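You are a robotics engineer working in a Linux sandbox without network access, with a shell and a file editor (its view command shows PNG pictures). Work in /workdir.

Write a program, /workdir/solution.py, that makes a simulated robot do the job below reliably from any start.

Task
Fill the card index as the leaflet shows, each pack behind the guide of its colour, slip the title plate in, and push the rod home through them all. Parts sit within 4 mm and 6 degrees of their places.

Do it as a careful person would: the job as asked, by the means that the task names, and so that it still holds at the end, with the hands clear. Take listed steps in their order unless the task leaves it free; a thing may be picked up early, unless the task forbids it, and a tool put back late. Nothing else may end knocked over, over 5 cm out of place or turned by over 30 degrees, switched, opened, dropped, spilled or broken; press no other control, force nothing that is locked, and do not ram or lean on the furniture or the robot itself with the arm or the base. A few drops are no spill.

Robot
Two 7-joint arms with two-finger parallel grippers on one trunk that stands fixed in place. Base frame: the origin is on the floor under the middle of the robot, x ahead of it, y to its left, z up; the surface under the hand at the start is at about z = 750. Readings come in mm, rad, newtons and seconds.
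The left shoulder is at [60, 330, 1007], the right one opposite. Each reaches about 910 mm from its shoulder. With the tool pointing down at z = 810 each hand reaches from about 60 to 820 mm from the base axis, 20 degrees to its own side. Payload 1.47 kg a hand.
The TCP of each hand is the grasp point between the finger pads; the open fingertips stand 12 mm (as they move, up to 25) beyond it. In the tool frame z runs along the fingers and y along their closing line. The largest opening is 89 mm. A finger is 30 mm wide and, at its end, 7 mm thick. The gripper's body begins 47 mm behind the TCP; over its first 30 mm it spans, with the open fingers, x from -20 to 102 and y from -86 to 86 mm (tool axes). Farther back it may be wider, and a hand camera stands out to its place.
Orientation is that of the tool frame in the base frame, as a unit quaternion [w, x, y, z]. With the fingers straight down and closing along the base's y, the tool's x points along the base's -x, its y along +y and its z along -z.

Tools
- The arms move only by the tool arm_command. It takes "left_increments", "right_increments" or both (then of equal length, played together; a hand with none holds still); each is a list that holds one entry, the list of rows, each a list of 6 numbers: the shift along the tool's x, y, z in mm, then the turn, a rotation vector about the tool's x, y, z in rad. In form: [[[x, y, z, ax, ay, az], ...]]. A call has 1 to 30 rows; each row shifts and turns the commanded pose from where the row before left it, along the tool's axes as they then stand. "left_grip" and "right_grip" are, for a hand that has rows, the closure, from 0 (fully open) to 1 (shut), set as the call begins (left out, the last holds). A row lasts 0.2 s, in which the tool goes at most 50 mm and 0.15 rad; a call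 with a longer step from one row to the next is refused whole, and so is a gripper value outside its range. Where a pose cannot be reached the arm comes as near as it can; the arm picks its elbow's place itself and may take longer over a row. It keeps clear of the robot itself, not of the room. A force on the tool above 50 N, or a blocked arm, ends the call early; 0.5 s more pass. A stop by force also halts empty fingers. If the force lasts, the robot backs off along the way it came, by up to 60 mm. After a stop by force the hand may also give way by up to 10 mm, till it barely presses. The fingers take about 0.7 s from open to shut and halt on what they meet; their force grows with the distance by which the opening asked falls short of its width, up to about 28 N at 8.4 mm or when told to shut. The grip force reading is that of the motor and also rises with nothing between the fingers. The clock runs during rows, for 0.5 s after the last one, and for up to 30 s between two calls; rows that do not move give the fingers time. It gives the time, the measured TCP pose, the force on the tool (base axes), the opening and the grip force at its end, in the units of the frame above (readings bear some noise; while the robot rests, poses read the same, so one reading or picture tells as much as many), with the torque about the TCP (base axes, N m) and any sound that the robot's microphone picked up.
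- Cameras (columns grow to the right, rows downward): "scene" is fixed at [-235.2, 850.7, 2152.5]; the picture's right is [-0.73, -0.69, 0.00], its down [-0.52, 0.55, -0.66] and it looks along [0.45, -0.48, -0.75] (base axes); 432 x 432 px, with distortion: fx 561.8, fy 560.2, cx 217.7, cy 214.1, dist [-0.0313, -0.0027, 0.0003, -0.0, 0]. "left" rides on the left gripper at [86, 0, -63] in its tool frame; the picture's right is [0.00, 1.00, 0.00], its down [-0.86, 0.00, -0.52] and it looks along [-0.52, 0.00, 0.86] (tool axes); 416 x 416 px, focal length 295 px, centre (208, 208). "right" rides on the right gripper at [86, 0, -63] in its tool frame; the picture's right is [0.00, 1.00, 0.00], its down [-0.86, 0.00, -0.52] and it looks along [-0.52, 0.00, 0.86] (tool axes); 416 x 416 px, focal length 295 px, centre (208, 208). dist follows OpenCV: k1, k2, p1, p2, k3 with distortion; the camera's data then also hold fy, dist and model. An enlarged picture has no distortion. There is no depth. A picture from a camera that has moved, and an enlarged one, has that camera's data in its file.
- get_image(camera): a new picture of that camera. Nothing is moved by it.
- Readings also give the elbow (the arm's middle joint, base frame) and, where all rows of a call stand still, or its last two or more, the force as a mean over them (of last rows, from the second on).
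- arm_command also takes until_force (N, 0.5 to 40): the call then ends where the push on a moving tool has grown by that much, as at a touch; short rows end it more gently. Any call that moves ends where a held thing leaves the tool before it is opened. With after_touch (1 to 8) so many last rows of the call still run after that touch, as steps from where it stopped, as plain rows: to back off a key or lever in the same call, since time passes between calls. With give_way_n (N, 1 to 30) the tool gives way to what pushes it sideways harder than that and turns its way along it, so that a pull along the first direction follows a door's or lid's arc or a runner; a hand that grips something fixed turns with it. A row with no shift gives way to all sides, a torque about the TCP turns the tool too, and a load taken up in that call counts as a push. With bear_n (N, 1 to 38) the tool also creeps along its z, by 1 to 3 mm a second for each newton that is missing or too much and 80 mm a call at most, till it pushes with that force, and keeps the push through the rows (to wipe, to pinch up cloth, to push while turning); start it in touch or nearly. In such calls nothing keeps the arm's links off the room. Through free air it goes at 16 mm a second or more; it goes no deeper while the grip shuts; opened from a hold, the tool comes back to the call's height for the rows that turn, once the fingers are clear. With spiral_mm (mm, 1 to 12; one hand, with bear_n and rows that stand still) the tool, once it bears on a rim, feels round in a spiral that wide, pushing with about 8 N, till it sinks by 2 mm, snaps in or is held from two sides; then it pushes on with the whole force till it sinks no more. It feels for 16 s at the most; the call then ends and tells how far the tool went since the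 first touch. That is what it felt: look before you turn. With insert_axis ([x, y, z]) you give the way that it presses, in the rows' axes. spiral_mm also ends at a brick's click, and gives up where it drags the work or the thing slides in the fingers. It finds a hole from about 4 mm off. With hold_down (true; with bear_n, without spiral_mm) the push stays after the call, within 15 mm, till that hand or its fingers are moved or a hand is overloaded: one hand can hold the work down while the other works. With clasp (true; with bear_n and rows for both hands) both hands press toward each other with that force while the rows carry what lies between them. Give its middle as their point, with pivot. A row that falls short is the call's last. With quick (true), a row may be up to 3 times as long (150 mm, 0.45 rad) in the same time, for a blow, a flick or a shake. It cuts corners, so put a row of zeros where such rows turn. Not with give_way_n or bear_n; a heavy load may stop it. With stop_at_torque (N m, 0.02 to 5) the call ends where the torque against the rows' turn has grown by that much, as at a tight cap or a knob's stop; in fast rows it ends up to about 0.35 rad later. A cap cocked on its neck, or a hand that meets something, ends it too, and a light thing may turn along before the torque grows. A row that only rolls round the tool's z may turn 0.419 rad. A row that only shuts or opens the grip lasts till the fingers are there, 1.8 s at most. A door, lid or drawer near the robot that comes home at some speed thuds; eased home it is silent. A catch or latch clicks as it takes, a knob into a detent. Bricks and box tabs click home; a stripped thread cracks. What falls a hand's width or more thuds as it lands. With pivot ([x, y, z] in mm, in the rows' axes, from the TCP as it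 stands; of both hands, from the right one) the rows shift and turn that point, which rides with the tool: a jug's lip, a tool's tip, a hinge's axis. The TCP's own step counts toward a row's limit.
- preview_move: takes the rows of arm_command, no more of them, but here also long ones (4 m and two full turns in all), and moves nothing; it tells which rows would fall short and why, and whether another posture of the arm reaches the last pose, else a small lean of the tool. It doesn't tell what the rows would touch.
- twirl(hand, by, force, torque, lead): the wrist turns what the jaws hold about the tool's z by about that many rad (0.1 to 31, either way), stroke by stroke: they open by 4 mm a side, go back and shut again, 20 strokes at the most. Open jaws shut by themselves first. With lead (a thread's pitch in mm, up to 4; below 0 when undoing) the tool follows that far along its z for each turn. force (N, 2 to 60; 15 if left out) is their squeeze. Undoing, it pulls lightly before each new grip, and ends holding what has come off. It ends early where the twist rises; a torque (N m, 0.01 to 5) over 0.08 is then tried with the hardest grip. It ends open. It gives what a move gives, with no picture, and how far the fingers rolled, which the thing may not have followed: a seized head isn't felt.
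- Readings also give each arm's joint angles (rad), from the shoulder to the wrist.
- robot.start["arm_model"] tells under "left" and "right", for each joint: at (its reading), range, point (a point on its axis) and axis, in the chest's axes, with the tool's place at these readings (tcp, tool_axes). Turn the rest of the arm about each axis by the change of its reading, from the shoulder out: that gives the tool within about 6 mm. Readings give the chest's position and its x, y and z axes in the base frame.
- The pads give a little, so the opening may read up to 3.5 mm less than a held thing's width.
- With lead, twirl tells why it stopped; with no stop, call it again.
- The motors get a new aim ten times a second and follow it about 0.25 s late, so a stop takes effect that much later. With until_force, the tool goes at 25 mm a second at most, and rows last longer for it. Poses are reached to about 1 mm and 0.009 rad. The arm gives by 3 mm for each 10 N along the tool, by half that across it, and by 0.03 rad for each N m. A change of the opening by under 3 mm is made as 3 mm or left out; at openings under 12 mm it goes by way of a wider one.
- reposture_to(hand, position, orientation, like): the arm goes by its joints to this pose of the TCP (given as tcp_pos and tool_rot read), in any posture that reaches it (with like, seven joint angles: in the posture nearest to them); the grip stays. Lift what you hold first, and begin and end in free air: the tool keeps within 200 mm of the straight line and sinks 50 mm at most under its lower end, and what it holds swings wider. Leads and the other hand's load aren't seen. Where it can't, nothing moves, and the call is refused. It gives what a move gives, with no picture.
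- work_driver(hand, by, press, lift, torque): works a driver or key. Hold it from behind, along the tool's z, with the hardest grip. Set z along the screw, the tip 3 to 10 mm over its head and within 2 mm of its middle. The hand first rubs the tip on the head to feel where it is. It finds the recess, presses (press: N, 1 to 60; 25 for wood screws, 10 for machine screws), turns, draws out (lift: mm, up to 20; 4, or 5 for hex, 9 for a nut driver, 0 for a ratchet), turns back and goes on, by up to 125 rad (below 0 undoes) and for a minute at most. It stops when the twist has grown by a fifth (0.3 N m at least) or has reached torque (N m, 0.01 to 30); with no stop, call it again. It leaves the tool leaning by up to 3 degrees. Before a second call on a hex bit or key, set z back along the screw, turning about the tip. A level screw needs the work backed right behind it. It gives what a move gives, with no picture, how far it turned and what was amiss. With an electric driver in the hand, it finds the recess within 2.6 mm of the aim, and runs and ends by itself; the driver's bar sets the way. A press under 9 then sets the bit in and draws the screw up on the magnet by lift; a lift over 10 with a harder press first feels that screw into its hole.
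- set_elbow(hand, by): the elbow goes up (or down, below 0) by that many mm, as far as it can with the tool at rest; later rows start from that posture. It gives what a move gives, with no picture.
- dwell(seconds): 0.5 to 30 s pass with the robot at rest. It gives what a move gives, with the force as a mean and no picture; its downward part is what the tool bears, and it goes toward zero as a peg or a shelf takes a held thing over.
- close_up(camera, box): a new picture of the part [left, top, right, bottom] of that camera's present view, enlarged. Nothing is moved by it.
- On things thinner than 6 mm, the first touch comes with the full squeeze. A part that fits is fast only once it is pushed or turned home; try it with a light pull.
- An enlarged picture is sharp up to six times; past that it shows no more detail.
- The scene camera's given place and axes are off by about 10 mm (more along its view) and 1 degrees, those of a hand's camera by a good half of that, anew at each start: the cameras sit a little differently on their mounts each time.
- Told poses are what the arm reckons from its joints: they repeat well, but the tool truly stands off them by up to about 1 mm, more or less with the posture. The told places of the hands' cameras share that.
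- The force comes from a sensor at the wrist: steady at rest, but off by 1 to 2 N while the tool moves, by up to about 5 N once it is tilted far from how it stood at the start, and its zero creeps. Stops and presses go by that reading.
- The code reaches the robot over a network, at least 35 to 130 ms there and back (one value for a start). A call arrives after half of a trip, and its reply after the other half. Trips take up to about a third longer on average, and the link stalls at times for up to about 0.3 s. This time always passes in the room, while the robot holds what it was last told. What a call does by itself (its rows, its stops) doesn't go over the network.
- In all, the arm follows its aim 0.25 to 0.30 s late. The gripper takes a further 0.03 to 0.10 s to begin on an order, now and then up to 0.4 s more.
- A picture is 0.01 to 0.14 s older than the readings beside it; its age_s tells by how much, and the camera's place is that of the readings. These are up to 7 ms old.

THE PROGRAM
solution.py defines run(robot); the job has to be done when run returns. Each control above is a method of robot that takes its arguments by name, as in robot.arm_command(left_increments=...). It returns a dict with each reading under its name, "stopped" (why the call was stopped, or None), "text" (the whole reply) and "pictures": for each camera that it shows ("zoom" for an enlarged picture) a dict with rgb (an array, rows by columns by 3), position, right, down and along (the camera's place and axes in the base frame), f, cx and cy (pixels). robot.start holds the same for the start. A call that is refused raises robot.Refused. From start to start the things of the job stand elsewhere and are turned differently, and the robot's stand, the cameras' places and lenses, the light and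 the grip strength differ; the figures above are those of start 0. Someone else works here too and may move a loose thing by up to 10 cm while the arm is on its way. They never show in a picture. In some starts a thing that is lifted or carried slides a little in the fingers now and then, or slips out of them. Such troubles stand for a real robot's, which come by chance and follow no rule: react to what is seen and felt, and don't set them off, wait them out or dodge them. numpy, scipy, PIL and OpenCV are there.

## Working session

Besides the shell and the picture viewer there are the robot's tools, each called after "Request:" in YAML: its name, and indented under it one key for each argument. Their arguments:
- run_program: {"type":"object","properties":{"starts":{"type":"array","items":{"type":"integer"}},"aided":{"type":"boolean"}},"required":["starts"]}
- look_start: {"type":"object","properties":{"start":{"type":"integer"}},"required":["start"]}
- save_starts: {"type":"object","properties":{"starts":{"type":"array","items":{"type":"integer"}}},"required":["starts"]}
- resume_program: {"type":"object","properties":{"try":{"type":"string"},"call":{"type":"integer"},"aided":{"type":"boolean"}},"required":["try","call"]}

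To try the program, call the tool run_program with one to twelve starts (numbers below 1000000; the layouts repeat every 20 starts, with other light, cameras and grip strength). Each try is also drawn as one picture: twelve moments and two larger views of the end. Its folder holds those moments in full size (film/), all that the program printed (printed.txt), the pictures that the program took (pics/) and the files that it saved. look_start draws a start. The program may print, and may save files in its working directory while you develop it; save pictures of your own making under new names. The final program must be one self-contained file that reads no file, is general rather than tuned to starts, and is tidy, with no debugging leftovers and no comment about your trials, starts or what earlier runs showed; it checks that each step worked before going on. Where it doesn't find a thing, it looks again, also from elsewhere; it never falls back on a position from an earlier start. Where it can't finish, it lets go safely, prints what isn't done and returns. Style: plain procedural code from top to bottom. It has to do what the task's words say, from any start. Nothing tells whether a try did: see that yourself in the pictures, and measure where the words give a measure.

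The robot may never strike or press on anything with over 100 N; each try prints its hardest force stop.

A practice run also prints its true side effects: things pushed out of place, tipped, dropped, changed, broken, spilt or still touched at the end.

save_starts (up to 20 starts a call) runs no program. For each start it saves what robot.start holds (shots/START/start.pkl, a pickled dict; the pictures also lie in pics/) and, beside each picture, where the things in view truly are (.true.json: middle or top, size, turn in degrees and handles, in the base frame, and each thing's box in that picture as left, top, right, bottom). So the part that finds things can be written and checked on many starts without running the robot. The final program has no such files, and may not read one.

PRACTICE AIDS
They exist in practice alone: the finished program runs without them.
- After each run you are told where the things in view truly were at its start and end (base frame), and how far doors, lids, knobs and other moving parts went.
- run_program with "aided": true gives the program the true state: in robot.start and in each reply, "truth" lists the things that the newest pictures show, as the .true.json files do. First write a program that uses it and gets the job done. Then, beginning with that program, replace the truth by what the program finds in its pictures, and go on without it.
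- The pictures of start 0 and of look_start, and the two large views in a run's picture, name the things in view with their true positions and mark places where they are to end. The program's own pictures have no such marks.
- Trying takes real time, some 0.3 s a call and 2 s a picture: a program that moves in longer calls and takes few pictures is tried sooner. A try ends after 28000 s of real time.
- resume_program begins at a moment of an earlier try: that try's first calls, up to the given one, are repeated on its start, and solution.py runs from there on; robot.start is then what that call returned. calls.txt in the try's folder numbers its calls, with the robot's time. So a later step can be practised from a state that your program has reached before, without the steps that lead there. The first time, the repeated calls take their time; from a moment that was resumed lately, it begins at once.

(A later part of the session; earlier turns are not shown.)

```bash
cd /workdir && cat src/f_uregrip.py src/g_case.py
```

```text
# ---------------------------------------------------------------- taking up a part that has fallen

def grips_on(item):
    """The ways to hold a thing, each as the tool's pose on it, the width between the jaws, and how awkward it is."""
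    if item is rod:
        return [(pose((0, y, 0), turn(Y, roll) @ pointing(90)) @ pose((depth - FINGERTIP) * Z), 4.9, -y / 60 - depth / 4)
                for y, roll, depth in product((-44, -60, -76), range(0, 360, 15), (7, 5))]
    width, thickness, height = np.ptp(item.shape.blocks[0], axis=0)
    grips = [(grip, thickness, 0) for grip in item.grips]
    for share, heading, edge in product((-1.3, -1, -0.5, 0, 0.5, 1, 1.3), (0, 180), (0, 90, 180, 270)):
        along, out = (height, width) if edge % 180 else (width, height)
        middle, x, overhang = pose(height / 2 * Z, turn(Y, edge)), share * (along / 2 - 15), abs(share) > 1
        for lean, depth in product(range(-60, 61, 20), (11, 6)):
            grip = middle @ pose((x, 0, out / 2 - depth), pointing(heading, lean)) @ pose(-FINGERTIP * Z)
            grips.append((grip, thickness, 0.2 + 0.4 * abs(share) + abs(lean) / 100 + (depth < 11) + overhang))
        for lean, depth in product((-25, 0, 25) if out < 80 and not overhang else (), (9.5, min(thickness + 0.5, 7))):
            pinch = pose((x, 0, thickness / 2 - depth), pointing(heading, lean))
            grip = middle @ pose(axes=turn(X, 90 if edge < 180 else -90)) @ pinch @ pose(-fingertip(out) * Z)
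            in_the_way = 1 - min(abs(grip[0, 3] - item.grips[0][0, 3]) / 50, 1)
            grips.append((grip, out, 1.2 - depth / 10 + abs(lean) / 60 + 0.5 * in_the_way))
    return grips


def release_height(part, grip):
    """How high in the case the part's foot is when the fingertips are as low as they may go."""
    tips = apply(grip, [(-15, 0, FINGERTIP), (15, 0, FINGERTIP)])[:, 2].min()
    return max(part.lowest - tips, part.seat[2, 3] + 0.7)


def fileable(part, grip, arm=None):
    """Whether a part that is held like this can be lowered well into its slot; given an arm, also by that arm."""
    height = release_height(part, grip)
    if grip[2, 2] > -0.7 or height > part.rim - 15:
        return False
    low = upright(case.local) @ pose((0, part.seat[1, 3], height)) @ grip
    clear = gap(hand_shape(part.thickness + 9), low, [(loaded(case), upright(case.local))]) > 1
    return clear and (arm is None or in_reach(arm, low, shifted(low, (CARRY - height) * Z)))


def aloft(arm, tool):
    """The tool, turned as it is, high up and drawn in toward the robot."""
    return pose((*(tool[:2, 3] + (400, 100 * arm.side)) / 2, 1050), tool[:3, :3])


def way_in(goal):
    """Tool poses down to a place before the goal, and on along the fingers."""
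    start = goal @ pose(-45 * Z)
    return [shifted(start, up * Z) for up in (80, 50, 25, 0)] + [goal @ pose(-back * Z) for back in (30, 15, 0)]


def plan_pick(item, skews):
    """The way to take up a fallen thing with the fewest changes of hand, or None.

    A skew is a shift and a tilt of the fingers against the thing, which it follows as they shut."""
    T, solids, random, options = where(item), scenery(), np.random.default_rng(item.tries), []
    top = [(SimpleNamespace(blocks=block(table.edge, 2000, -2000, 2000, 0, TABLE - 2)[None]), pose())]
    for (grip, width, awkward), spare, (shift, tilt) in product(grips_on(item), (14, 7), skews):
        skew = pose(FINGERTIP * Z + shift * Y, turn(X, tilt)) @ pose(-FINGERTIP * Z)
        goal, opening = T @ grip @ skew, min(width + spare, 89)
        if goal[2, 2] > 0 or (tilt and (width > 20 or spare < 14)) or gap(hand_shape(opening), goal, top) < 0:
            continue
        if sum((abs(grip - bad)[:3, 2:] < (0.4, 15)).all() for bad in item.bad_grips) > 1:
            continue
        room = gap(hand_shape(opening), goal, solids)
        for arm in [] if room < 1 else [RIGHT] if item is rod else [LEFT, RIGHT]:
            changes = 0 if item is rod or fileable(item, grip) else 2 if grip[2, 2] < -0.35 else 1
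            stance = 1.5 * goal[2, 2] - 0.3 * goal[0, 2] - arm.side * goal[1, 3] / 500 + abs(tilt) / 15
            cost = changes + awkward + stance + 3 / room + 0.2 * item.tries * random.random()
            options.append((cost, changes, SimpleNamespace(arm=arm, grip=grip, skew=skew, width=width, opening=opening)))
    for _, changes, plan in sorted(options, key=lambda option: option[0]):
        way = way_in(T @ plan.grip @ plan.skew)
        if (all(gap(hand_shape(plan.opening), tool, solids) > 1 for tool in way)
                and gap(hand_shape(plan.width), way[-1], scenery(item)) > -0.5
                and (changes or item is rod or fileable(item, plan.grip, plan.arm))
                and can_follow(plan.arm, [aloft(plan.arm, way[0]), *way[::3], shifted(way[-1], 90 * Z)])):
            return plan
    return None


def drags(item):
    """Free straight ways over the table for a lying thing, to where there is room to take it; the best come first."""
    T, others, middle = where(item), scenery(item), item.shape.blocks[0].mean(0)
    level = Rotation.align_vectors(np.sign(T[2, 1]) * Z, T[:3, 1])[0].as_matrix() @ T[:3, :3]
    flat = pose((*apply(T, middle)[:2], TABLE + item.thickness / 2), level) @ pose(-middle)
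    holds = [(hand_shape(width + 7), flat @ grip) for grip, width, _ in grips_on(item)
             if (flat @ grip)[2, 2] < -0.99 and (flat @ grip)[0, 0] < 0]
    tight, options = min(gap(item.shape, T, others), 0) - 2, []
    for angle in range(0, 360, 15):
        for length in range(15, 241, 15):
            way = length * turn(Z, angle) @ X
            inward = apply(flat, middle)[0] + way[0] - table.edge
            if gap(item.shape, shifted(T, way), others) < tight:
                break
            if length % 30 == 0 and 55 < inward < 330 and gap(item.shape, shifted(flat, way), others) > 0:
                room = max(gap(hand, shifted(tool, way), others) for hand, tool in holds)
                options.append((length / 8 - min(room, 25), way))
    return [way for _, way in sorted(options, key=lambda option: option[0])]


def plan_drag(item):
    """The arm, and the poses of its shut fingers at both ends of a drag; or None."""
    T, others = where(item), scenery(item)
    if item is rod or abs(T[2, 1]) < 0.6:
        return None
    tilts = [np.eye(3), turn(X, 20), turn(X, -20), turn(Y, 20), turn(Y, -20)]
    touches = [pose(apply(T, item.shape.blocks[0].mean(0) + x * X), tilt @ pointing(heading)) @ pose(-FINGERTIP * Z)
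               for tilt, x, heading in product(tilts, (0, 12, -12), (180, 90, 270, 135, 225))]
    touches = [tool for tool in touches if gap(hand_shape(0), tool, others) > 3]
    arms = (LEFT, RIGHT) if T[1, 3] > case.local[1, 3] else (RIGHT, LEFT)
    for way, tool in product(drags(item)[:20], touches):
        if all(gap(hand_shape(0), shifted(tool, part * way), others) > 3 for part in np.linspace(1, 0, 8)):
            for arm in arms:
                if can_follow(arm, [aloft(arm, tool), shifted(tool, 130 * Z), tool, shifted(tool, way)]):
                    return arm, tool, shifted(tool, way)
    return None


def drag(item, arm, start, end):
    """Draws a lying thing over the table, with the shut fingers on its face."""
    rest(arm.other)
    swing(arm, aloft(arm, start))
    set_jaws(arm, 0)
    move(arm, shifted(start, 130 * Z), shifted(start, 35 * Z), pace=20)
    lose(item)
    glide(arm, shifted(start, -5 * Z), pace=3, until_force=2)
    if arm.tool[2, 3] < start[2, 3] + 15:
        glide(arm, shifted(arm.aim, (end - start)[:3, 3]), pace=4, bear_n=4)
    rise(arm)


def pick_up(item):
    """Takes a fallen thing up as it lies; where there is no room for that, draws it clear first or comes in askew."""
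    plan = plan_pick(item, [(0, 0)])
    if plan is None:
        pull = plan_drag(item)
        if pull:
            drag(item, *pull)
            raise Trouble(f'the {item.name} had to be drawn clear')
        plan = plan_pick(item, np.random.default_rng(item.tries).uniform(-1, 1, (14, 2)) * (3, 40))
    if plan is None:
        raise Trouble(f'there is no room to take the {item.name}')
    arm, way = plan.arm, way_in(where(item) @ plan.grip @ plan.skew)
    rest(arm.other)
    swing(arm, aloft(arm, way[0]))
    set_jaws(arm, plan.opening)
    move(arm, way[0], way[3], pace=20)
    T, share = fit([look(arm)], item.shape, where(item), spread(1, 1, 1, 0.5, 0.5, 0.5), scenery(item))
    lose(item)
    if share < 0.35:
        raise Trouble(f'the {item.name} has shifted')
    item.bad_grips.append(plan.grip)
    grasp(arm, item, T @ plan.grip @ plan.skew, plan.grip, 16, plan.width)
    out = Z - T[:3, 1] * T[2, 1] * (item is not rod and abs(T[2, 1]) < 0.5)
    move(arm, shifted(arm.aim, 50 * out), shifted(arm.aim, 50 * out + 40 * Z), pace=8)
    item.bad_grips.clear()


def plan_handover(part):
    """A grip for the other hand, fit for filing if there is one, and the part's pose where the two hands meet."""
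    giver, held, options = part.base, inverse(part.local), []
    solids = [(hand_shape(giver.opening + 14), held)]
    for grip, width, awkward in grips_on(part):
        room = gap(hand_shape(width + 14), grip, solids)
        if width == part.thickness and room > 6 and held[:3, 2] @ grip[:3, 2] < 0.35:
            changes = 0 if fileable(part, grip, giver.other) else 6 if grip[2, 2] < -0.35 else 3
            options.append((changes + awkward + 10 / room, grip))
    for _, grip in sorted(options, key=lambda option: option[0]):
        facing = Rotation.align_vectors(-giver.side * Y, (held - grip)[:3, 2])[0].as_matrix()
        places = [pose((470, 0, 990), turn(Y, angle) @ facing) @ pose(-bounds(part.shape).mean(0))
                  for angle in range(0, 360, 20)]
        for T in sorted(places, key=lambda T: (T @ (held + grip))[:3, 2] @ (-0.3, 0, 1)):
            if (max((T @ held)[2, 2], (T @ grip)[2, 2]) < 0.1 and in_reach(giver, T @ held)
                    and can_follow(giver.other, [T @ grip @ pose(-110 * Z), T @ grip])):
                return grip, T
    raise Trouble(f'the {part.name} cannot be passed from hand to hand')


def hand_over(part):
    """Passes a part to the other hand, for a better grip."""
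    giver, taker = part.base, part.base.other
    grip, T = plan_handover(part)
    rest(taker)
    carry(giver, T @ inverse(part.local))
    swing(taker, where(part) @ grip @ pose(-110 * Z))
    set_jaws(taker, part.thickness + 14)
    for distance, slack in ((100, 3), (40, 1)):
        move(taker, where(part) @ grip @ pose(-distance * Z), pace=15)
        T, share = fit([look(giver), look(taker)], part.shape, where(part), slack * spread(1, 1, 1, 1, 1, 1))
        if share < 0.4:
            move(taker, taker.aim @ pose(-80 * Z))
            raise Trouble(f'the {part.name} is not seen in the fingers')
        put(part, T, giver)
    grasp(taker, part, T @ grip, grip, 16, part.thickness)
    set_jaws(giver, giver.opening + 14)
    move(giver, giver.aim @ pose(-100 * Z), pace=15)
    rest(giver)


def carry(arm, goal):
    """Takes a held thing high over the table to a pose that may be turned any way."""
    if glide(arm, aloft(arm, arm.aim), pace=20) and arm.opening < 1:
        raise Trouble(f'the {arm.name} hand lost what it held')
    swing(arm, goal)


# ---------------------------------------------------------------- turning the case to face the robot

CASE_MIDDLE = np.array([0, 104, 0])


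def outline(item):
    """Points along the edge of a thing's footprint."""
    a, b, d, c = corners(item)[::2, :2]
    return np.vstack([np.linspace(p, q, 24) for p, q in ((a, b), (b, c), (c, d), (d, a))])


def clearance(places, points, half_width, y0, y1):
    """For each (x, y, yaw) of the case: the gap between the points and a rectangle in its frame."""
    offsets = (points @ (1, 1j) - (places[:, :2] @ (1, 1j))[:, None]) * np.exp(-1j * np.radians(places[:, 2:]))
    dx, dy = abs(offsets.real) - half_width, abs(offsets.imag - (y0 + y1) / 2) - (y1 - y0) / 2
    return (np.hypot(np.maximum(dx, 0), np.maximum(dy, 0)) + np.minimum(np.maximum(dx, dy), 0)).min(1)


def work_place():
    """A pose for the case between the stands, in reach of both hands, with room in front for the rod."""
    stands = np.vstack([outline(rack), outline(sorter)])
    everything = np.vstack([stands, outline(stop), outline(rod), outline(cradle)])
    wanted = max(table.edge + 90, 380)
    places = np.array(list(product(np.arange(max(table.edge + 10, 380), wanted + 31, 10),
                                   np.arange(-160, 161, 8), np.arange(-110, -69, 5))), float)
    room = np.minimum(clearance(places, everything, 62, -6, 214), clearance(places, stands, 25, -260, 0))
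    merit = np.minimum(room, 45) - abs(places - (wanted, 0, -90)) @ (0.2, 0.05, 0.3)
    for arm, rearmost in ((LEFT, 170j), (RIGHT, 37 + 162j)):
        hand = places[:, :2] @ (1, 1j) + np.exp(1j * np.radians(places[:, 2])) * rearmost
        merit -= 2 * np.maximum(abs(hand - arm.points[0, :2] @ (1, 1j)) - 670, 0)
    if room[merit.argmax()] < 8:
        raise Trouble('there is no room to turn the case')
    x, y, yaw = places[merit.argmax()]
    return pose((x, y, TABLE), turn(Z, yaw))


def case_route(start, goal, pivot, angle, step=30):
    """Poses of the case on the table's level: to the pivot, round its middle there, and on to the goal."""
    a, b = apply(start, CASE_MIDDLE), apply(goal, CASE_MIDDLE)
    turning = [(pivot, part) for part in np.linspace(0, angle, int(abs(angle) / step) + 2)]
    stages = [(a, 0), ((a + pivot) / 2, 0), *turning, ((pivot + b) / 2, angle), (b, angle)]
    return [pose(place, turn(Z, yaw_of(start) + part)) @ pose(-CASE_MIDDLE) for place, part in stages]


def turning_places(start, goal, angle):
    """Where and how high to turn the case: low down where there is most room, or else over the other things."""
    everything = np.vstack([outline(item) for item in (rack, sorter, stop, rod, cradle)])
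    middle, options = apply(goal, CASE_MIDDLE), []
    for x, y in product(range(140, 231, 15), range(-80, 81, 16)):
        pivot = np.array([table.edge + x, middle[1] + y, TABLE])
        places = np.array([(*T[:2, 3], yaw_of(T)) for T in case_route(start, goal, pivot, angle, 10)])
        room = clearance(places, everything, 62, -6, 214).min()
        options.append((min(room, 40) - np.linalg.norm(pivot - middle) / 20, room, pivot))
    _, room, pivot = max(options, key=lambda option: option[0])
    return [(pivot, 35 if room > 20 else CARRY), (middle, CARRY)]


def plan_turn(goal):
    """The arm, its hold on a side wall, the way round, the pivot and the height that turn the case most easily."""
    start, options = upright(case.local), []
    short = wrap(yaw_of(goal) - yaw_of(start))
    for angle in (short, short - 360 * np.sign(short)):
        for (pivot, height), arm, wall, heading, lean in product(turning_places(start, goal, angle), (LEFT, RIGHT),
                                                                 (54.5, -54.5), (90, 270), (0, -15)):
            grip = pose((wall, 103.6, 54), pointing(heading, lean))
            x, y, _ = (start @ grip)[:3, 3]
            room = min(gap(hand_shape(36), T @ grip, scenery(case)) for T in (start, goal))
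            effort = np.hypot(x - 60, y - 330 * arm.side) + x + 2 * abs(angle) + 5 * abs(lean) + 3 * height
            options.append((effort - 20 * min(room, 20), arm, grip, angle, pivot, height))
    for _, arm, grip, angle, pivot, height in sorted(options, key=lambda option: option[0]):
        route = case_route(start, goal, pivot, angle)
        if can_follow(arm, [shifted(T @ grip, height * Z) for T in route] + [goal @ grip]):
            return arm, grip, [shifted(T, height * Z) for T in route[1:]]
    raise Trouble('the case is out of reach')


def turn_case():
    """Sets the empty case down with its front toward the robot."""
    if case.base is not None:
        let_go(case.base)
        locate(case)
    goal = work_place()
    arm, grip, route = plan_turn(goal)
    rest(arm.other)
    swing(arm, shifted(case.local @ grip, 200 * Z))
    set_jaws(arm, 36)
    for height in (130, 55):
        move(arm, shifted(upright(case.local) @ grip, height * Z))
        track(look(arm))
    start = upright(case.local)
    grasp(arm, case, start @ grip, grip, 32, 13.6)
    lifted = shifted(start, (route[0][2, 3] - TABLE) * Z)
    move(arm, *[T @ grip for T in (lifted, *route, shifted(goal, 35 * Z))], pace=20)
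    glide(arm, goal @ grip, pace=4, until_force=9)
    set_jaws(arm, 36)
    put(case, goal)
    rise(arm)
    track(look(arm))
    rest(arm)
```

```bash
cd /workdir && cat src/h_cards.py src/i_rod.py src/j_run.py
```

```text
# ---------------------------------------------------------------- filing the cards

def watch_pose(arm, part):
    """Where the free hand's camera, between the arms, sees the part face on and leaves the other hand room."""
    target = apply(case.local, (0, 40, 70))
    distance = 345 + max(60 - part.seat[1, 3], 0) + 15 * (part.tries % 3)
    return aimed(arm, target, pointing(np.degrees(np.arctan2(target[1], 280)), 23), distance)


def stand_by(arm):
    goal = pose((case.local[0, 3] - 150, 100 * arm.side, 1080), pointing(10 * arm.side, 15))
    distance, angle = apart(arm.tool, goal)
    if distance > 5:
        (move if distance < 250 and angle < 45 else swing)(arm, goal)
    if arm.opening < 80:
        set_jaws(arm, 89)


def look_again(item):
    """For a thing that is not where it stood: finds its stand anew, and if that has not moved, gives it up as fallen."""
    before = where(item)
    if item.base is not None:
        locate(item.base)
    if apart(before, where(item))[0] < 6:
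        lose(item)
    raise Trouble(f'the {item.name} was not where it had been')


def fetch(part):
    """Takes a standing part by its faces."""
    T, pinch = where(part), apply(part.grips[0], FINGERTIP * Z)
    arm = LEFT if T[1, 3] > case.local[1, 3] else RIGHT
    grip = next((grip for grip in part.grips if in_reach(arm, shifted(T @ grip, (10, 0, 50)))), None)
    if grip is None:
        raise Trouble(f'the {part.name} is out of reach')
    swing(arm, drawn_in(arm, shifted(T @ grip, 140 * Z)))
    stand_by(arm.other)
    set_jaws(arm, part.thickness + 14)
    for height in (80, 24):
        move(arm, drawn_in(arm, shifted(upright(T, pinch) @ grip, height * Z), T[:3, 0]))
        view = look(arm)
        T, share = fit([view], part.shape, T, spread(3.5, 2, 0.5, 0.5, 0.3, 1), scenery(part))
        if share < 0.42 or painted([view], part.shape, T, part.paint, scenery(part)) < 0.05:
            look_again(part)
    grasp(arm, part, upright(T, pinch) @ grip, grip, 14, part.thickness)


def inspect(part, slack):
    """Measures the case and the held part with both cameras."""
    arm = part.base
    own = look(arm)
    track(own)
    other = look_on(arm.other, np.vstack([corners(case), corners(part)]))
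    T, share = fit([own, other], part.shape, where(part), slack, scenery(part))
    if share < 0.42:
        raise Trouble(f'the {part.name} is not seen in the fingers')
    put(part, T, arm)


def over_seat(part, height, x=0.0, y=0.0, roll=0.0):
    """The tool pose that holds the part over its place, with its foot at this height in the case."""
    T = pose((x, part.seat[1, 3] + y, height), turn(Y, roll))
    return upright(case.local) @ T @ inverse(part.local)


def slide_in(part, side, y):
    """Puts one bottom corner between the walls, leans it on its wall and lets the other one follow."""
    arm, rim = part.base, part.rim
    roll = side * np.degrees(3 / bounds(part.shape)[1, 0])
    shy = -2.5 if part is plate or part is stop else 0.0
    high = max(rim + 14, 94 if part is plate else 0)
    if glide(arm, over_seat(part, high, -side, shy, roll), pace=5, until_force=5):
        return False
    inspect(part, spread(1.5, 0.7, 1.5, 0.3, 1, 0.3))
    settle(arm, over_seat(part, high - 3, -1.3 * side, y + shy, roll), part.local[:3, 3])
    release = release_height(part, inverse(part.local))
    path = [over_seat(part, rim + 5, -1.3 * side, y + shy, roll), over_seat(part, rim - 0.5, -1.3 * side, y, roll),
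            over_seat(part, rim - 0.5, side, y, roll), over_seat(part, rim - 6, side, y, roll / 2),
            over_seat(part, max(rim - 14, release))]
    return not (glide(arm, *path, pace=2, until_force=5) or glide(arm, over_seat(part, release), pace=4, until_force=7))


def insert(part):
    """Carries the held part to its slot, lowers it in as far as the fingers can go and lets it settle."""
    arm = part.base
    for side, y in ((1, 0), (-1, 0), (1, 0.9), (-1, -0.9)):
        stand_by(arm.other)
        move(arm, shifted(arm.aim, 25 * Z), pace=8)
        lifted = shifted(arm.aim, max(TABLE + CARRY - corners(part)[:, 2].min(), 0) * Z)
        move(arm, drawn_in(arm, lifted, where(part)[:3, 0]), over_seat(part, CARRY), pace=28)
        move(arm.other, watch_pose(arm.other, part))
        inspect(part, spread(4, 1, 4, 0.5, 3, 0.5) * (1 + part.fallen))
        move(arm, over_seat(part, 108), pace=10)
        if slide_in(part, side, y + 0.7 * (part is plate)):
            set_jaws(arm, part.thickness + 9)
            part.base, part.local = case, part.seat
            return
        if arm.opening < 1:
            raise Trouble(f'the {part.name} slipped from the fingers')
    raise Trouble(f'the {part.name} does not go into its slot')


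def standing_proud(part, watcher):
    """How far the part stands above its seat."""
    view = look_on(watcher, np.vstack([corners(case), corners(part)]))
    T, share = fit([view], part.shape, case.local @ part.seat, spread(1, 0.3, 7, 0.3, 2, 0.2), scenery(part))
    if share < 0.4:
        lose(part)
        raise Trouble(f'the {part.name} is not seen in its slot')
    return apply(inverse(case.local @ part.seat) @ T, bounds(part.shape) * (1, 0, 0))[:, 2].max()


def press_down(arm, part):
    top = upright(case.local) @ part.seat @ pose((0, -3 if part is plate else 0, 11)) @ part.grips[0]
    set_jaws(arm, 0)
    move(arm, shifted(top, 50 * Z))
    glide(arm, top, pace=4, until_force=8)


def regain(part):
    """Takes up a fallen part and passes it on till it is held fit for filing."""
    if not in_hand(part):
        pick_up(part)
    for _ in range(3):
        if fileable(part, inverse(part.local), part.base):
            return carry(part.base, aloft(part.base, over_seat(part, CARRY)))
        hand_over(part)
    raise Trouble(f'no good grip is found on the {part.name}')


def seated(part):
    offsets = apply(inverse(case.local @ part.seat) @ where(part), bounds(part.shape)) - bounds(part.shape)
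    return (abs(offsets) < (3, 3.5, 3)).all()


def file_card(part):
    """Brings one part from wherever it is to its seat in the case."""
    if in_hand(part) and part.base.opening < 1:
        lose(part)
    if where(part) is None:
        seek(part)
        if seated(part):
            part.base, part.local = case, part.seat
            return
    if part.base is not case:
        if part.fallen:
            regain(part)
        elif not in_hand(part):
            fetch(part)
        insert(part)
    arm = part.arm
    for _ in range(3):
        move(arm, shifted(arm.aim, 30 * Z), pace=15)
        rise(arm)
        if standing_proud(part, arm.other) < 3:
            stand_by(arm.other)
            move(arm, pose((450, 280 * arm.side, 1100), arm.aim[:3, :3]))
            return
        press_down(arm, part)
    lose(part)
    raise Trouble(f'the {part.name} does not sink to its seat')


# ---------------------------------------------------------------- the rod

HOLE = 20.0
ROD_TIP = 117.5
ROD_HOME = 212.5
ROD_GRIP = pose((0, -44, 0))


def rod_at(depth, height=0.0):
    """The rod's pose in line with the holes, its tip this far into the case."""
    return upright(case.local) @ pose((0, depth - ROD_TIP, HOLE + height))


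def fetch_rod(arm):
    T = where(rod)
    for tilt in (0, 10, 20, 30):
        grip = ROD_GRIP @ pose(axes=turn(Y, -tilt) @ pointing(90)) @ pose((7 - FINGERTIP) * Z)
        if in_reach(arm, shifted(T @ grip, 25 * X)):
            break
    rest(arm.other)
    swing(arm, shifted(T @ grip, 190 * Z))
    set_jaws(arm, 17)
    for height in (170, 55):
        move(arm, shifted(upright(T) @ grip, height * Z))
        T, share = fit([look(arm)], ROD, T, spread(3, 3, 0.5, 0.2, 0.01, 1))
        if share < 0.42:
            look_again(rod)
    grasp(arm, rod, upright(T) @ grip, grip, 18, 4.9)


def side_view(arm, lean):
    target = apply(case.local, (0, -15, HOLE))
    glide(arm, aimed(arm, target, pointing(yaw_of(case.local), lean), 340))
    return look_on(arm, apply(case.local, [(0, -200, HOLE), (60, 130, 0), (-60, 130, 90)]))


def bring_rod(arm):
    """Turns the held rod, knob toward the robot, and brings its tip before the front hole."""
    down = rod.local[2, :3]
    rod.local = rod.local @ pose(axes=turn(Y, np.degrees(np.arctan2(-down[0], -down[2]))))
    move(arm, shifted(arm.aim, 20 * Z), pace=8)
    move(arm, shifted(arm.aim, max(TABLE + CARRY + 15 - corners(rod)[:, 2].min() - 6, 0) * Z), pace=25)
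    first, pivot = yaw_of(where(rod)), (max(440, table.edge + 150), -230, TABLE + CARRY + 15)
    short = wrap(yaw_of(case.local) - first)
    for angle in (short, short - 360 * np.sign(short)):
        turning = [pose(pivot, turn(Z, first + part)) @ inverse(ROD_GRIP)
                   for part in np.linspace(0, angle, 6) if abs(angle) > 45]
        route = [T @ inverse(rod.local) for T in (*turning, rod_at(-25, 115), rod_at(-25, 40))]
        if can_follow(arm, [drawn_in(arm, arm.aim), *route]):
            break
    else:
        carry(arm, aloft(arm, route[-1]))
        route = route[-2:]
    move(arm, *route, pace=28)
    if glide(arm, rod_at(-16) @ inverse(rod.local), pace=5, until_force=5):
        raise Trouble('the rod met something before the case')


def enter_rod(arm):
    """Lines the rod up by views from the side and from above, and feeds it in as far as the fingers can go."""
    away = pose((450, case.local[1, 3] + 300, 1080), pointing(-90))
    swing(arm.other, away)
    for attempt in range(5):
        views = [side_view(arm.other, lean) for lean in (-10, 24)]
        move(arm.other, away)
        T, share = fit(views, ROD, where(rod), spread(1.5, 3, 3, 2, 0.01, 0.5), scenery(rod))
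        if share < 0.45:
            raise Trouble('the rod is not seen in the fingers')
        put(rod, T, arm)
        move(arm, rod_at(-14) @ inverse(rod.local), rod_at(-8) @ inverse(rod.local), pace=5)
        if attempt > 0:
            if not glide(arm, rod_at(128) @ inverse(rod.local), pace=3, until_force=3):
                break
            move(arm, rod_at(-12) @ inverse(rod.local), pace=4)
    else:
        raise Trouble('the rod does not go through the holes')
    set_jaws(arm, 20)
    put(rod, rod_at(128), case)
    move(arm, shifted(arm.aim, 40 * Z), pace=20)


def pusher(depth, height=0.0):
    """The tool pose whose shut fingers touch the knob of a rod that is in by this depth."""
    return rod_at(depth, height) @ pose((0, -ROD_TIP - 15, FINGERTIP - 11), pointing(90))


def push_rod(arm):
    """Pushes on the knob till the collar is seen to bear on the case."""
    set_jaws(arm, 0)
    for beyond in (1.5, 2.5, 4):
        behind = rod.local[1, 3] + ROD_TIP - 12
        move(arm, pusher(behind, 40))
        if glide(arm, pusher(behind), pace=5, until_force=5):
            raise Trouble('the fingers met something behind the rod')
        glide(arm, pusher(ROD_HOME + beyond), pace=3, until_force=1 + beyond)
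        reached = apply(inverse(case.local) @ arm.tool, -15 * X)[1] + 2 * ROD_TIP
        move(arm, pusher(reached - 15), pusher(reached - 90, 40), pace=20)
        put(rod, rod_at(min(reached, ROD_HOME)), case)
        away = arm.other.aim
        view = side_view(arm.other, 30)
        move(arm.other, away)
        T, share = fit([view], ROD, where(rod), spread(1, 3, 1, 0.2, 0.01, 0.2), scenery(rod))
        if share > 0.45:
            put(rod, T, case)
            if rod.local[1, 3] + ROD_TIP > ROD_HOME - 1.2:
                return
    raise Trouble('the rod does not go home')


def thread_rod(rod):
    arm = RIGHT
    if in_hand(rod) and arm.opening < 1:
        lose(rod)
    if where(rod) is None:
        seek(rod)
    if rod.base is not case:
        if not in_hand(rod):
            pick_up(rod) if rod.fallen else fetch_rod(arm)
        bring_rod(arm)
        enter_rod(arm)
    push_rod(arm)


# ---------------------------------------------------------------- the job

def persist(robot, step, *parts):
    """Does a step, and begins it again after trouble unless that keeps coming back; tells whether it was done."""
    troubles = []
    while len(troubles) < 14 and all(troubles.count(trouble) < 5 for trouble in troubles):
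        for part in parts:
            part.tries = len(troubles)
        try:
            step(*parts)
            return True
        except (Trouble, robot.Refused) as trouble:
            print(f'Trouble: {trouble}')
            troubles.append(str(trouble))
    return False


def clear_away():
    for arm in (RIGHT, LEFT):
        let_go(arm)
    for arm in (LEFT, RIGHT):
        rest(arm)


def run(robot):
    connect(robot)
    steps = [('finding the parts', survey), ('turning the case', turn_case),
             *[(part.name, file_card, part) for part in CARDS], ('rod', thread_rod, rod)]
    while steps and persist(robot, *steps[0][1:]):
        steps.pop(0)
    persist(robot, clear_away)
    print('Not done: ' + ', '.join(step[0] for step in steps) if steps else 'The card index is filled.')
```

```bash
cd /workdir && for f in dev/mk.sh dev/trace.py dev/proto.py dev/drop.py dev/rec.py dev/drop2.py dev/rsum.sh dev/sum.sh dev/rs.sh dev/ed.py dev/t21.py dev/t23.py dev/t24.py; do echo "=== $f"; cat $f; done; ls; ls dev
```

```text
=== dev/mk.sh
#!/bin/bash
cd /workdir
if [ -z "$1" ]; then cat src/*.py > solution.py; else cat src/*.py dev/hooks.py dev/draw.py "$@" > solution.py; fi
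python3 -m py_compile solution.py && wc -l solution.py
=== dev/trace.py
import glob
_fit=fit; COUNT=[0]; DRAW=True
def name_of(shape):
    n=[t.name for t in THINGS if t.shape is shape]
    return (n[0] if len(n)==1 else 'pack') if n else 'group'
_bm=best_match
def best_match(item,views,slack):
    r=_bm(item,views,slack); log('  match',item.name,round(r[1],2),pv(r[0])); return r
def fit(views,shape,guess,slack,others=()):
    T,q=_fit(views,shape,guess,slack,others)
    if name_of(shape)=='group': return T,q
    COUNT[0]+=1
    log(f'  fit {COUNT[0]:03d} {name_of(shape)}',''.join(v.arm.name[0] for v in views),round(q,2),'d',dv(guess,T),'at',pv(T))
    if DRAW and len(views)<3 and name_of(shape)!='group': Image.fromarray(np.hstack([draw(v,[(shape,T)],others,text=f'{COUNT[0]} {q:.2f}') for v in views])).save(f'f{COUNT[0]:03d}.jpg',quality=88)
    return T,q
ELB={'left':400,'right':400}
_read=read; LAST=[None]
def read(reply):
    s=_read(reply); LAST[0]=reply
    if s: log('  STOP',reply['time_s'],s[:150])
    for h in ('left','right'):
        e=reply.get(h+'_elbow')
        if e is not None and abs(e[1])>ELB[h]+5 and reply['time_s']>12: ELB[h]=abs(e[1]); log('  ELBOW',h,e,reply['time_s'])
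    if 'sound' in reply and reply['sound']: log('  SOUND',reply['time_s'],reply['sound'])
    return s
_glide=glide
def glide(arm,*goals,**o):
    s=_glide(arm,*goals,**o)
    if 'until_force' in o or s: log('  glide',LAST[0]['time_s'],arm.name,o,'miss',dv(goals[-1],arm.tool),'F',arm.force,'w',arm.opening,bool(s))
    if s=='out of reach': log('  SHORT',arm.name,pv(arm.tool),'goal',pv(goals[-1]),'other',pv(arm.other.tool),[l for l in LAST[0]['text'].split('\n') if not l.startswith(('left_','right_','chest','time'))][:3],'J',LEFT.joints,RIGHT.joints)
    return s
_jaws=set_jaws
def set_jaws(arm,opening):
    _jaws(arm,opening); log('  jaws',LAST[0]['time_s'],arm.name,opening,arm.opening,LAST[0][arm.name+'_gripper_force'],'F',arm.force)
_settle=settle
def settle(arm,goal,tip=(0,0,0)):
    t=LAST[0]['time_s']; _settle(arm,goal,tip); log('  settle',arm.name,round(LAST[0]['time_s']-t,1),(apply(arm.tool,tip)-apply(goal,tip)).round(2),round(apart(arm.tool,goal)[1],2),'F',arm.force,'w',arm.opening,'j3',arm.joints[2])
_painted=painted
def painted(views,shape,T,paint,others=()):
    r=_painted(views,shape,T,paint,others)
    if len(views)==1: log('  paint',paint,round(r,2))
    return r
_look=look; VIEWS=open('views.pks','wb')
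def look(arm,at=None):
    v=_look(arm,at); pickle.dump(slim(v),VIEWS); VIEWS.flush(); return v
def slim(v): return dict(rgb=v.rgb.astype('u1'),f=v.f,cx=v.centre[0]+.5,cy=v.centre[1]+.5,eye=v.eye,tool=v.tool,hand=v.arm.name,hands=[(s.blocks,T) for s,T in v.hands])
class Counted:
    def __init__(s,r,start=None,n=0): s.r=r; s.start=start or r.start; s.n=n; s.Refused=r.Refused
    def __getattr__(s,k):
        def call(**a):
            s.n+=1; return getattr(s.r,k)(**a)
        return call
def _named(): return {t.name:t for t in THINGS+[LEFT,RIGHT]}
class _P(pickle.Pickler):
    def persistent_id(s,o): return o.name if any(o is t for t in _named().values()) else ('MOUNT' if o is MOUNT else None)
class _U(pickle.Unpickler):
    def persistent_load(s,k): return MOUNT if k=='MOUNT' else _named()[k]
def checkpoint(tag):
    R=LEFT.robot
    if R.n<45 or not glob.glob('start.pkl'): pickle.dump(R.start,open('start.pkl','wb'))
    keep=lambda t:{k:v for k,v in vars(t).items() if k not in ('shape','robot','grips','seat','lowest','paint')}
    _P(open(f'cp{R.n}.pkl','wb')).dump(dict(n=R.n,table=vars(table),all={k:keep(t) for k,t in _named().items()}))
    log('==',tag,'call',R.n,'t',LAST[0]['time_s'])
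def restore(robot,path):
    d=_U(open(path,'rb')).load(); connect(Counted(robot,pickle.load(open(path.rsplit('/',1)[0]+'/start.pkl','rb')),d['n']))
    vars(table).update(d['table'])
    for k,v in d['all'].items(): vars(_named()[k]).update(v)
=== dev/proto.py
_persist=persist; _run=run
def persist(robot,step,*parts):
    if LAST[0]['time_s']>0: checkpoint(parts[0].name if parts else step.__name__)
    def logged(*p):
        try: step(*p)
        except Exception as e: log('TROUBLE',LAST[0]['time_s'],'call',LEFT.robot.n,e); raise
    return _persist(robot,logged,*parts)
def run(robot):
    _run(Counted(robot))
    import resource; log('MEM',resource.getrusage(0).ru_maxrss//1024)

RESUME=None
def resume(robot,path,steps):
    restore(robot,path); read(robot.start)
    for s in steps:
        if not persist(LEFT.robot,*s): break
=== dev/drop.py

# ---- injected drops
_play=play; DROPS={}
def play(arm,rows,**o):
    held=[t for t in riders(arm) if DROPS.get(t.name) is not None]
    if held and arm.opening>1 and not any(k.endswith('_grip') for k in o):
        n=DROPS[held[0].name]; moving=sum(any(r) for r in rows)
        if n<moving:
            DROPS[held[0].name]=None
            if n and _play(arm,rows[:n],**o): return 'blocked'
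            log('DROP',held[0].name,'at',pv(where(held[0])),'in case',pv(inverse(case.local)@where(held[0])) if held[0] is not case else '')
            _play(arm,(rows[n:n+2]+[STILL]*2)[:2],**{arm.name+'_grip':1-(arm.opening+8)/90})
            _play(arm,[STILL],**{arm.name+'_grip':1.0})
            return 'the held thing left the tool'
        DROPS[held[0].name]-=moving
    return _play(arm,rows,**o)
def start_seed(robot): return int(robot.start['pictures']['left']['rgb'].sum())%100000
=== dev/rec.py

# ---- recovery logging
SN=[0]
def snap(tag):
    SN[0]+=1; p=LEFT.robot.close_up(camera='scene',box=[120,130,330,340])['pictures']['zoom']['rgb']; Image.fromarray(p).save(f's{SN[0]:02d}_{tag}.jpg')
def _tell(grip,width): return f"w{width} at {apply(grip,fingertip(width)*Z).round()} dir {grip[:3,2].round(1)} cam {grip[:3,0].round(1)}"
_seek=seek
def seek(item):
    global DRAW
    DRAW=False; t=time.process_time()
    try: _seek(item)
    finally: DRAW=True
    log('REC seek',item.name,pv(where(item)),'in case',pv(inverse(case.local)@where(item)),f'cpu {time.process_time()-t:.0f}')
_spot=spot
def spot(views,item,near,guesses):
    T=_spot(views,item,near,guesses); SN[0]+=1
    Image.fromarray(np.hstack([draw(v,[(item.shape,T)] if T is not None else [],scenery(item),s=1) for v in views])).save(f's{SN[0]:02d}_spot.jpg'); return T
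_pp=plan_pick
def plan_pick(item,skews):
    t=time.process_time(); r=_pp(item,skews); log('REC plan',len(skews),f'cpu {time.process_time()-t:.0f}',r and (r.arm.name,_tell(r.grip,r.width),float(r.opening),r.skew[1,1:3].round(1))); return r
_drag=drag
def drag(item,arm,a,b): log('REC drag',arm.name,(b-a)[:2,3].round(),a[:3,2].round(1)); _drag(item,arm,a,b)
_ph=plan_handover
def plan_handover(part):
    r=_ph(part); log('REC hand',_tell(r[0],part.thickness),pv(r[1])); return r
=== dev/drop2.py
_run2=run
def run(robot):
    rnd=np.random.default_rng(start_seed(robot))
    for k in rnd.choice(range(2,13,2),2,replace=False): DROPS[CARDS[k].name]=rnd.integers(11,19)
    DROPS[CARDS[rnd.choice(range(1,13,2))].name]=rnd.integers(9,20)
    DROPS['title plate']=rnd.integers(10,20); DROPS['rod']=rnd.choice([3,6,10,14,18,24])
    log('DROPS',DROPS); _run2(robot)
=== dev/rsum.sh
#!/bin/bash
for r in /workdir/runs/$1_*; do echo "## $(basename $r): $(tail -1 $r/printed.txt | cut -c1-80)"; grep -E '^(DROP |REC|TROUBLE)|SHORT|STOP' $r/log.txt | grep -v 'changed by as much' | grep -v 'TROUBLE.*held thing left' | sed 's/  */ /g; s/\(\.[0-9]\)[0-9]/\1/g' | cut -c1-${2:-150}; done
=== dev/sum.sh
#!/bin/bash
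for r in /workdir/runs/$1_*; do echo "## $(basename $r) $(grep MEM $r/log.txt)"; awk '/^==/{s=$0} /STOP|SHORT|ELBOW|TROUBLE/{ if ($0 !~ /changed by as much/ || s !~ /thread_rod|turn_case/) print substr(s,4,12) ": " substr($0,1,'${2:-110}')}' $r/log.txt | grep -v 'TROUBLE.*did not get there (stopped'; done
=== dev/rs.sh
#!/bin/bash
# rs.sh RUN CALL 'steps'
cd /workdir; echo "def run(robot): resume(robot,'/workdir/runs/$1/cp$2.pkl',$3)" > /tmp/rs.py; dev/mk.sh dev/trace.py dev/proto.py /tmp/rs.py
=== dev/ed.py
import re
def sub(f,a,b,n=1):
    p='/workdir/'+f; s=open(p).read(); assert s.count(a)>=1,(f,a); assert n!=1 or s.count(a)==1,('multi',f,a); open(p,'w').write(s.replace(a,b))
def redef(f,name,new):
    """replace the top-level def `name` by new text"""
    p='/workdir/'+f; s=open(p).read()
    m=re.search(r'^def '+name+r'\(.*?(?=^\S|\Z)',s,re.S|re.M); assert m,(f,name)
    m=re.search(r'^def '+name+r'\([^\n]*\n(?:(?:[ \t]+[^\n]*)?\n)*',s,re.M)
    old=m.group(0); tail=old[len(old.rstrip('\n')):]
    open(p,'w').write(s[:m.start()]+(new.strip('\n')+tail if new.strip() else '')+s[m.end():])
=== dev/t21.py
exec(open("/workdir/dev/t20.py").read().rsplit("if __name__",1)[0])
import re
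def _named(): return {t.name:t for t in THINGS+[LEFT,RIGHT]}
class _U(pickle.Unpickler):
    def persistent_load(s,k): return MOUNT if k=='MOUNT' else _named()[k]
def from_pv(v): return pose(v[:3],Rotation.from_euler('xyz',v[3:],degrees=True).as_matrix())
def logged_falls(pattern):
    out=[]
    for r in sorted(glob.glob(pattern)):
        if not glob.glob(r+'/log.txt'): continue
        cp=None
        for l in open(r+'/log.txt'):
            if l.startswith('=='): cp=int(re.search(r'call (\d+)',l).group(1))
            m=re.match(r'REC seek (.*?) \[(.*?)\] in case \[(.*?)\]',l)
            if m and glob.glob(f'{r}/cp{cp}.pkl'): out.append((r,cp,m.group(1),*[from_pv(np.array(m.group(k).split(),float)) for k in (2,3)]))
    return out
LOGGED=logged_falls('/workdir/runs/0[23]*_*')
def setup2(k):
    if k<len(FALLS): return setup(k)
    r,cp,name,T,C=LOGGED[k-len(FALLS)]
    connect(SimpleNamespace(start=pickle.load(open(r+'/start.pkl','rb'))))
    d=_U(open(f'{r}/cp{cp}.pkl','rb')).load(); vars(table).update(d['table'])
    for n,v in d['all'].items(): vars(_named()[n]).update(v)
    case.local=T@inverse(C); part=_named()[name]; put(part,T); part.tries=1; return part
N=len(FALLS)+len(LOGGED)
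def one(k):
    part=setup2(k); T=where(part); c=apply(inverse(case.local)@T,bounds(part.shape).mean(0)).round()
    s=chain(part)
    if s.startswith('NONE') and 'plan_drag' in globals():
        t=time.time(); d=plan_drag(part); s+=f' drag {time.time()-t:.1f}s '+(f'{d[0].name} {(d[2]-d[1])[:2,3].round()} lean {d[1][:3,2].round(1)}' if d else 'NO WAY')
    return f'{k} {part.name} {c} n_z {T[2,1]:.1f} | {s}'
if __name__=='__main__':
    from multiprocessing import Pool
    for s in Pool(2).imap(one,[int(a) for a in sys.argv[1:]] or range(N)): print(s,flush=True)
=== dev/t23.py
exec(open('/workdir/dev/t21.py').read().rsplit("if __name__",1)[0])
def load_spot(run,k,name):
    """the four views behind the k-th spot picture of a run"""
    r=f'/workdir/runs/{run}'; V=load_views(run); im=np.array(Image.open(f'{r}/s{k:02d}_spot.jpg'))
    small=lambda a:cv2.resize(np.asarray(a,np.float32).mean(2),(26,26),interpolation=cv2.INTER_AREA).ravel()
    S=np.array([small(v['rgb']) for v in V]); idx=[int(np.argmax([np.corrcoef(small(im[:,416*j:416*j+416]),s)[0,1] for s in S])) for j in range(im.shape[1]//416)]
    cp=[int(re.search(r'call (\d+)',l).group(1)) for l in open(r+'/log.txt') if l.startswith('== '+name)][0]
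    connect(SimpleNamespace(start=pickle.load(open(r+'/start.pkl','rb'))))
    d=_U(open(f'{r}/cp{cp}.pkl','rb')).load(); vars(table).update(d['table'])
    for n,v in d['all'].items(): vars(_named()[n]).update(v)
    l=[l for l in open(r+'/log.txt') if l.startswith('DROP '+name)][0]
    item=_named()[name]; put(item,from_pv(np.array(re.search(r'\[(.*?)\]',l).group(1).split(),float))); lose(item); item.tries=1
    return item,[fat(V[i]) for i in idx]
def explain(item,views):
    near=apply(item.last,bounds(item.shape).mean(0))*(1,1,0)+(TABLE+40)*Z
    evidence,middle=[clues(view,item) for view in views],bounds(item.shape).mean(0)
    for guess in candidates(evidence,item,near):
        T=right_way_round(views,item,fit(views,item.shape,guess,spread(3,3,3,3,3,3),scenery(item))[0])
        T,share=fit(views,item.shape,T,spread(2,2,2,2,2,2),scenery(item))
        print(apply(guess,middle).round(),appraise(evidence,item.shape,guess[None,:3,:3],apply(guess,[middle]),1.2).round(2),'->',pv(T).round(),'share',round(share,2),'paint',round(painted(views,item.shape,T,item.paint,scenery(item)),2),'gap',round(gap(item.shape,T,scenery(item)),1),appraise(evidence,item.shape,T[None,:3,:3],apply(T,[middle]),1.2).round(2))
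    return evidence
if __name__=='__main__':
    ims=[]
    for a in (('035_start223',4,'title plate'),('035_start220',8,'rod')):
        item,V=load_spot(*a); ev=explain(item,V)
        ims+=[np.dstack([np.clip(128+127*e[2][...,0],0,255)]*3).astype('u1') for e in ev]
        if item is plate:
            for v in V: print(sample(v.colours,project(v,np.array([[[403,-110,752.],[412,-112,752],[420,-90,752]]]))[0])[0].round(2).tolist())
    sheet([cv2.resize(i,(300,300)) for i in ims],4)
=== dev/t24.py
exec(open('/workdir/dev/t23.py').read().rsplit("if __name__",1)[0])
def one(k):
    if isinstance(k,tuple): item,views=load_spot(*k); truth=None
    else:
        item,last,views=load_fall(FALLS[k]); truth=P[k]; item.last=truth; item.base=item.local=None
    near=apply(item.last,bounds(item.shape).mean(0))*(1,1,0)+(TABLE+40)*Z if truth is None else last
    t=time.time(); evidence,middle=[clues(view,item) for view in views],bounds(item.shape).mean(0); s=''
    for guess in candidates(evidence,item,near):
        T=right_way_round(views,item,fit(views,item.shape,guess,spread(3,3,3,3,3,3),scenery(item))[0])
        T,share=fit(views,item.shape,T,spread(2,2,2,2,2,2),scenery(item))
        ok='' if truth is None else 'OK' if np.linalg.norm(apply(T,middle)-apply(truth,middle))<4 and abs(T[:3,1]@truth[:3,1])>.99 else 'xx'
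        s+=f' | {ok} s{share:.2f} p{painted(views,item.shape,T,item.paint,scenery(item)):.2f} g{gap(item.shape,T,scenery(item)):.0f} a{appraise(evidence,item.shape,T[None,:3,:3],apply(T,[middle]),1.2)[0]:.2f}'+(f' {pv(T).round()}' if truth is None else '')
    return f'{k} {item.name[:8]} {time.time()-t:.0f}s'+s
if __name__=='__main__':
    from multiprocessing import Pool
    for s in Pool(2).imap(one,[('035_start223',4,'title plate'),('035_start220',8,'rod'),('035_start219',13,'rod')]+list(range(len(FALLS)))): print(s.replace('0.','.'),flush=True)
__pycache__
dev
pics
runs
shots
solution.py
src
start0
v
base.py
casecams.pkl
collect.py
collect2.py
dist.py
draw.py
drop.py
drop2.py
ed.py
exp1.py
exp2.py
falls.pkl
fitgeo.py
hooks.py
lib.py
mk.sh
mont.py
plan.py
proto.py
rec.py
rect.py
rs.sh
rsum.sh
show.py
sum.sh
t1.py
t10.py
t11.py
t12.py
t13.py
t14.py
t15.py
t16.py
t17.py
t18.py
t19.py
t2.py
t20.py
t21.py
t23.py
t24.py
t3.py
t4.py
t5.py
t6.py
t7.py
t8.py
t9.py
trace.py
```

```bash
cd /workdir && cat dev/t20.py; echo ======; cat dev/exp2.py; echo =====; cat dev/hooks.py; echo ====; grep -n "def load_fall" -A25 dev/t1[89].py | head -60
```

```text
exec(open('/workdir/dev/t18.py').read().split("if __name__")[0])
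P=pickle.load(open('/workdir/dev/falls.pkl','rb'))
def setup(k):
    f=FALLS[k]; run=f.rsplit('/',1)[0]
    connect(SimpleNamespace(start=pickle.load(open(run+'/start.pkl','rb'))))
    part,last,V=load_fall(f); table.edge=case.local[0,3]-90; put(part,P[k]); return part
def tell(part,grip,width): 
    return f"{'face' if width==part.thickness else 'EDGE'} at {apply(grip,fingertip(width)*Z).round()} dir {grip[:3,2].round(1)}"
def chain(part):
    t=time.time(); plan=plan_pick(part,[(0,0)]); s=''
    if plan is None:
        d=plan_drag(part)
        if d:
            put(part,shifted(where(part),(d[2]-d[1])[:3,3])); flat=abs(where(part)[2,1])>0.99 and corners(part)[:,2].min()<TABLE+3
            return f'DRAG {time.time()-t:.1f}s {d[0].name} {(d[2]-d[1])[:2,3].round()} lean {d[1][:3,2].round(1)} '+(chain(part) if flat else '')
        for part.tries in range(1,5):
            plan=plan_pick(part,np.random.default_rng(part.tries).uniform(-1,1,(14,2))*(3,40)); s=f'SKEW{part.tries} '
            if plan: break
    t1=time.time()-t
    if plan is None: return f'NOTHING {t1:.1f}s'
    arm,grip,width,op=plan.arm,plan.grip,plan.width,plan.opening; s+=f'{t1:.1f}s {arm.name[0]} +{op-width:.0f} {tell(part,grip,width)} tilt {np.degrees(np.arccos(-(where(part)@grip@plan.skew)[2,2])):.0f}'
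    part.base,part.local=arm,inverse(grip); arm.opening=width
    for _ in range(3):
        if fileable(part,inverse(part.local),part.base): return s
        t=time.time()
        try: g,T=plan_handover(part)
        except Trouble as e: return s+' HANDOVER FAILS'
        part.base,part.local=part.base.other,inverse(g); part.base.opening=part.thickness
        s+=f' -> {apply(g,24*Z).round()}'
    return s+' LOOP'
if __name__=='__main__':
    for k in range(len(FALLS)):
        part=setup(k); print(k,part.name,chain(part),flush=True)
======
def run(robot):
    restore(robot,'/workdir/runs/018_start23/cp607.pkl'); read(robot.start); LEFT.aim,RIGHT.aim=LEFT.tool,RIGHT.tool
    case.local=case.local@pose((0,5,0))
    rest(RIGHT)
    target=apply(case.local,(0,-8,20))
    for k,(h,lean,d) in enumerate(((0,36,330),(25,25,260))):
        move(LEFT,aimed(LEFT,target,pointing(yaw_of(case.local)+180+180+h,lean),d)); print(pv(LEFT.tool))
        v=look(LEFT,target+np.array([[0,0,20],[0,0,-20]])); Image.fromarray(v.rgb.astype('u1')).save(f'z{k}.png')
=====


# ---- dev hooks
import pickle, time
from PIL import Image
np.set_printoptions(precision=2,suppress=True,linewidth=200)
def truth_pose(t):
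    T=pose([*t['centre'][:2],t['foot_top_z'][0]],turn(Z,t['yaw']))
    if t['name']=='index case': T=T@pose([0,-104,0])
    if t['name']=='brass rod': T[2,3]=t['centre'][2]
    return T
LOG=open('log.txt','w')
def log(*a): print(*a,file=LOG,flush=True)
====
dev/t18.py:3:def load_fall(f):
dev/t18.py-4-    d=pickle.load(open(f,'rb')); by={t.name:t for t in THINGS}
dev/t18.py-5-    for k,(b,l) in d['things'].items(): by[k].base,by[k].local=by.get(b),l
dev/t18.py-6-    return by[d['name']],d['last'],[fat(v) for v in d['views']]
dev/t18.py-7-def tile(v,solids,others,text,c=None,half=100):
dev/t18.py-8-    im=draw(v,solids,others,text=''); s=im.shape[0]/416
dev/t18.py-9-    c=np.clip(project(v,apply(solids[0][1],bounds(solids[0][0]).mean(0)))[0],half,416-half)
dev/t18.py-10-    im=np.ascontiguousarray(im[int((c[1]-half)*s):,int((c[0]-half)*s):][:int(2*half*s),:int(2*half*s)])
dev/t18.py-11-    cv2.putText(im,text,(2,14),0,0.5,(255,0,0),2); return im
dev/t18.py-12-if __name__=='__main__':
dev/t18.py-13-    ims=[]
dev/t18.py-14-    for k,f in enumerate(FALLS):
dev/t18.py-15-        part,last,V=load_fall(f); t=time.time()
dev/t18.py-16-        ev=[clues(v,part) for v in V]; t1=time.time()
dev/t18.py-17-        C=candidates(ev,part,last); m=bounds(part.shape).mean(0)
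dev/t18.py-18-        sc=appraise(ev,part.shape,np.array([T[:3,:3] for T in C]),np.array([apply(T,m) for T in C]),1.2)
dev/t18.py-19-        T=C[sc.argmax()]; t2=time.time()
dev/t18.py-20-        T,q=fit(V,part.shape,T,spread(3,3,3,3,3,3),scenery(part))
dev/t18.py-21-        print(k,part.name,sc,round(q,2),apply(T,m).round(),f'{t1-t:.1f} {t2-t1:.1f}')
dev/t18.py-22-        ims.append(tile(V[1],[(part.shape,T)],scenery(part),f'{k} {part.name} {q:.2f}'))
dev/t18.py-23-    sheet(ims,6)
```

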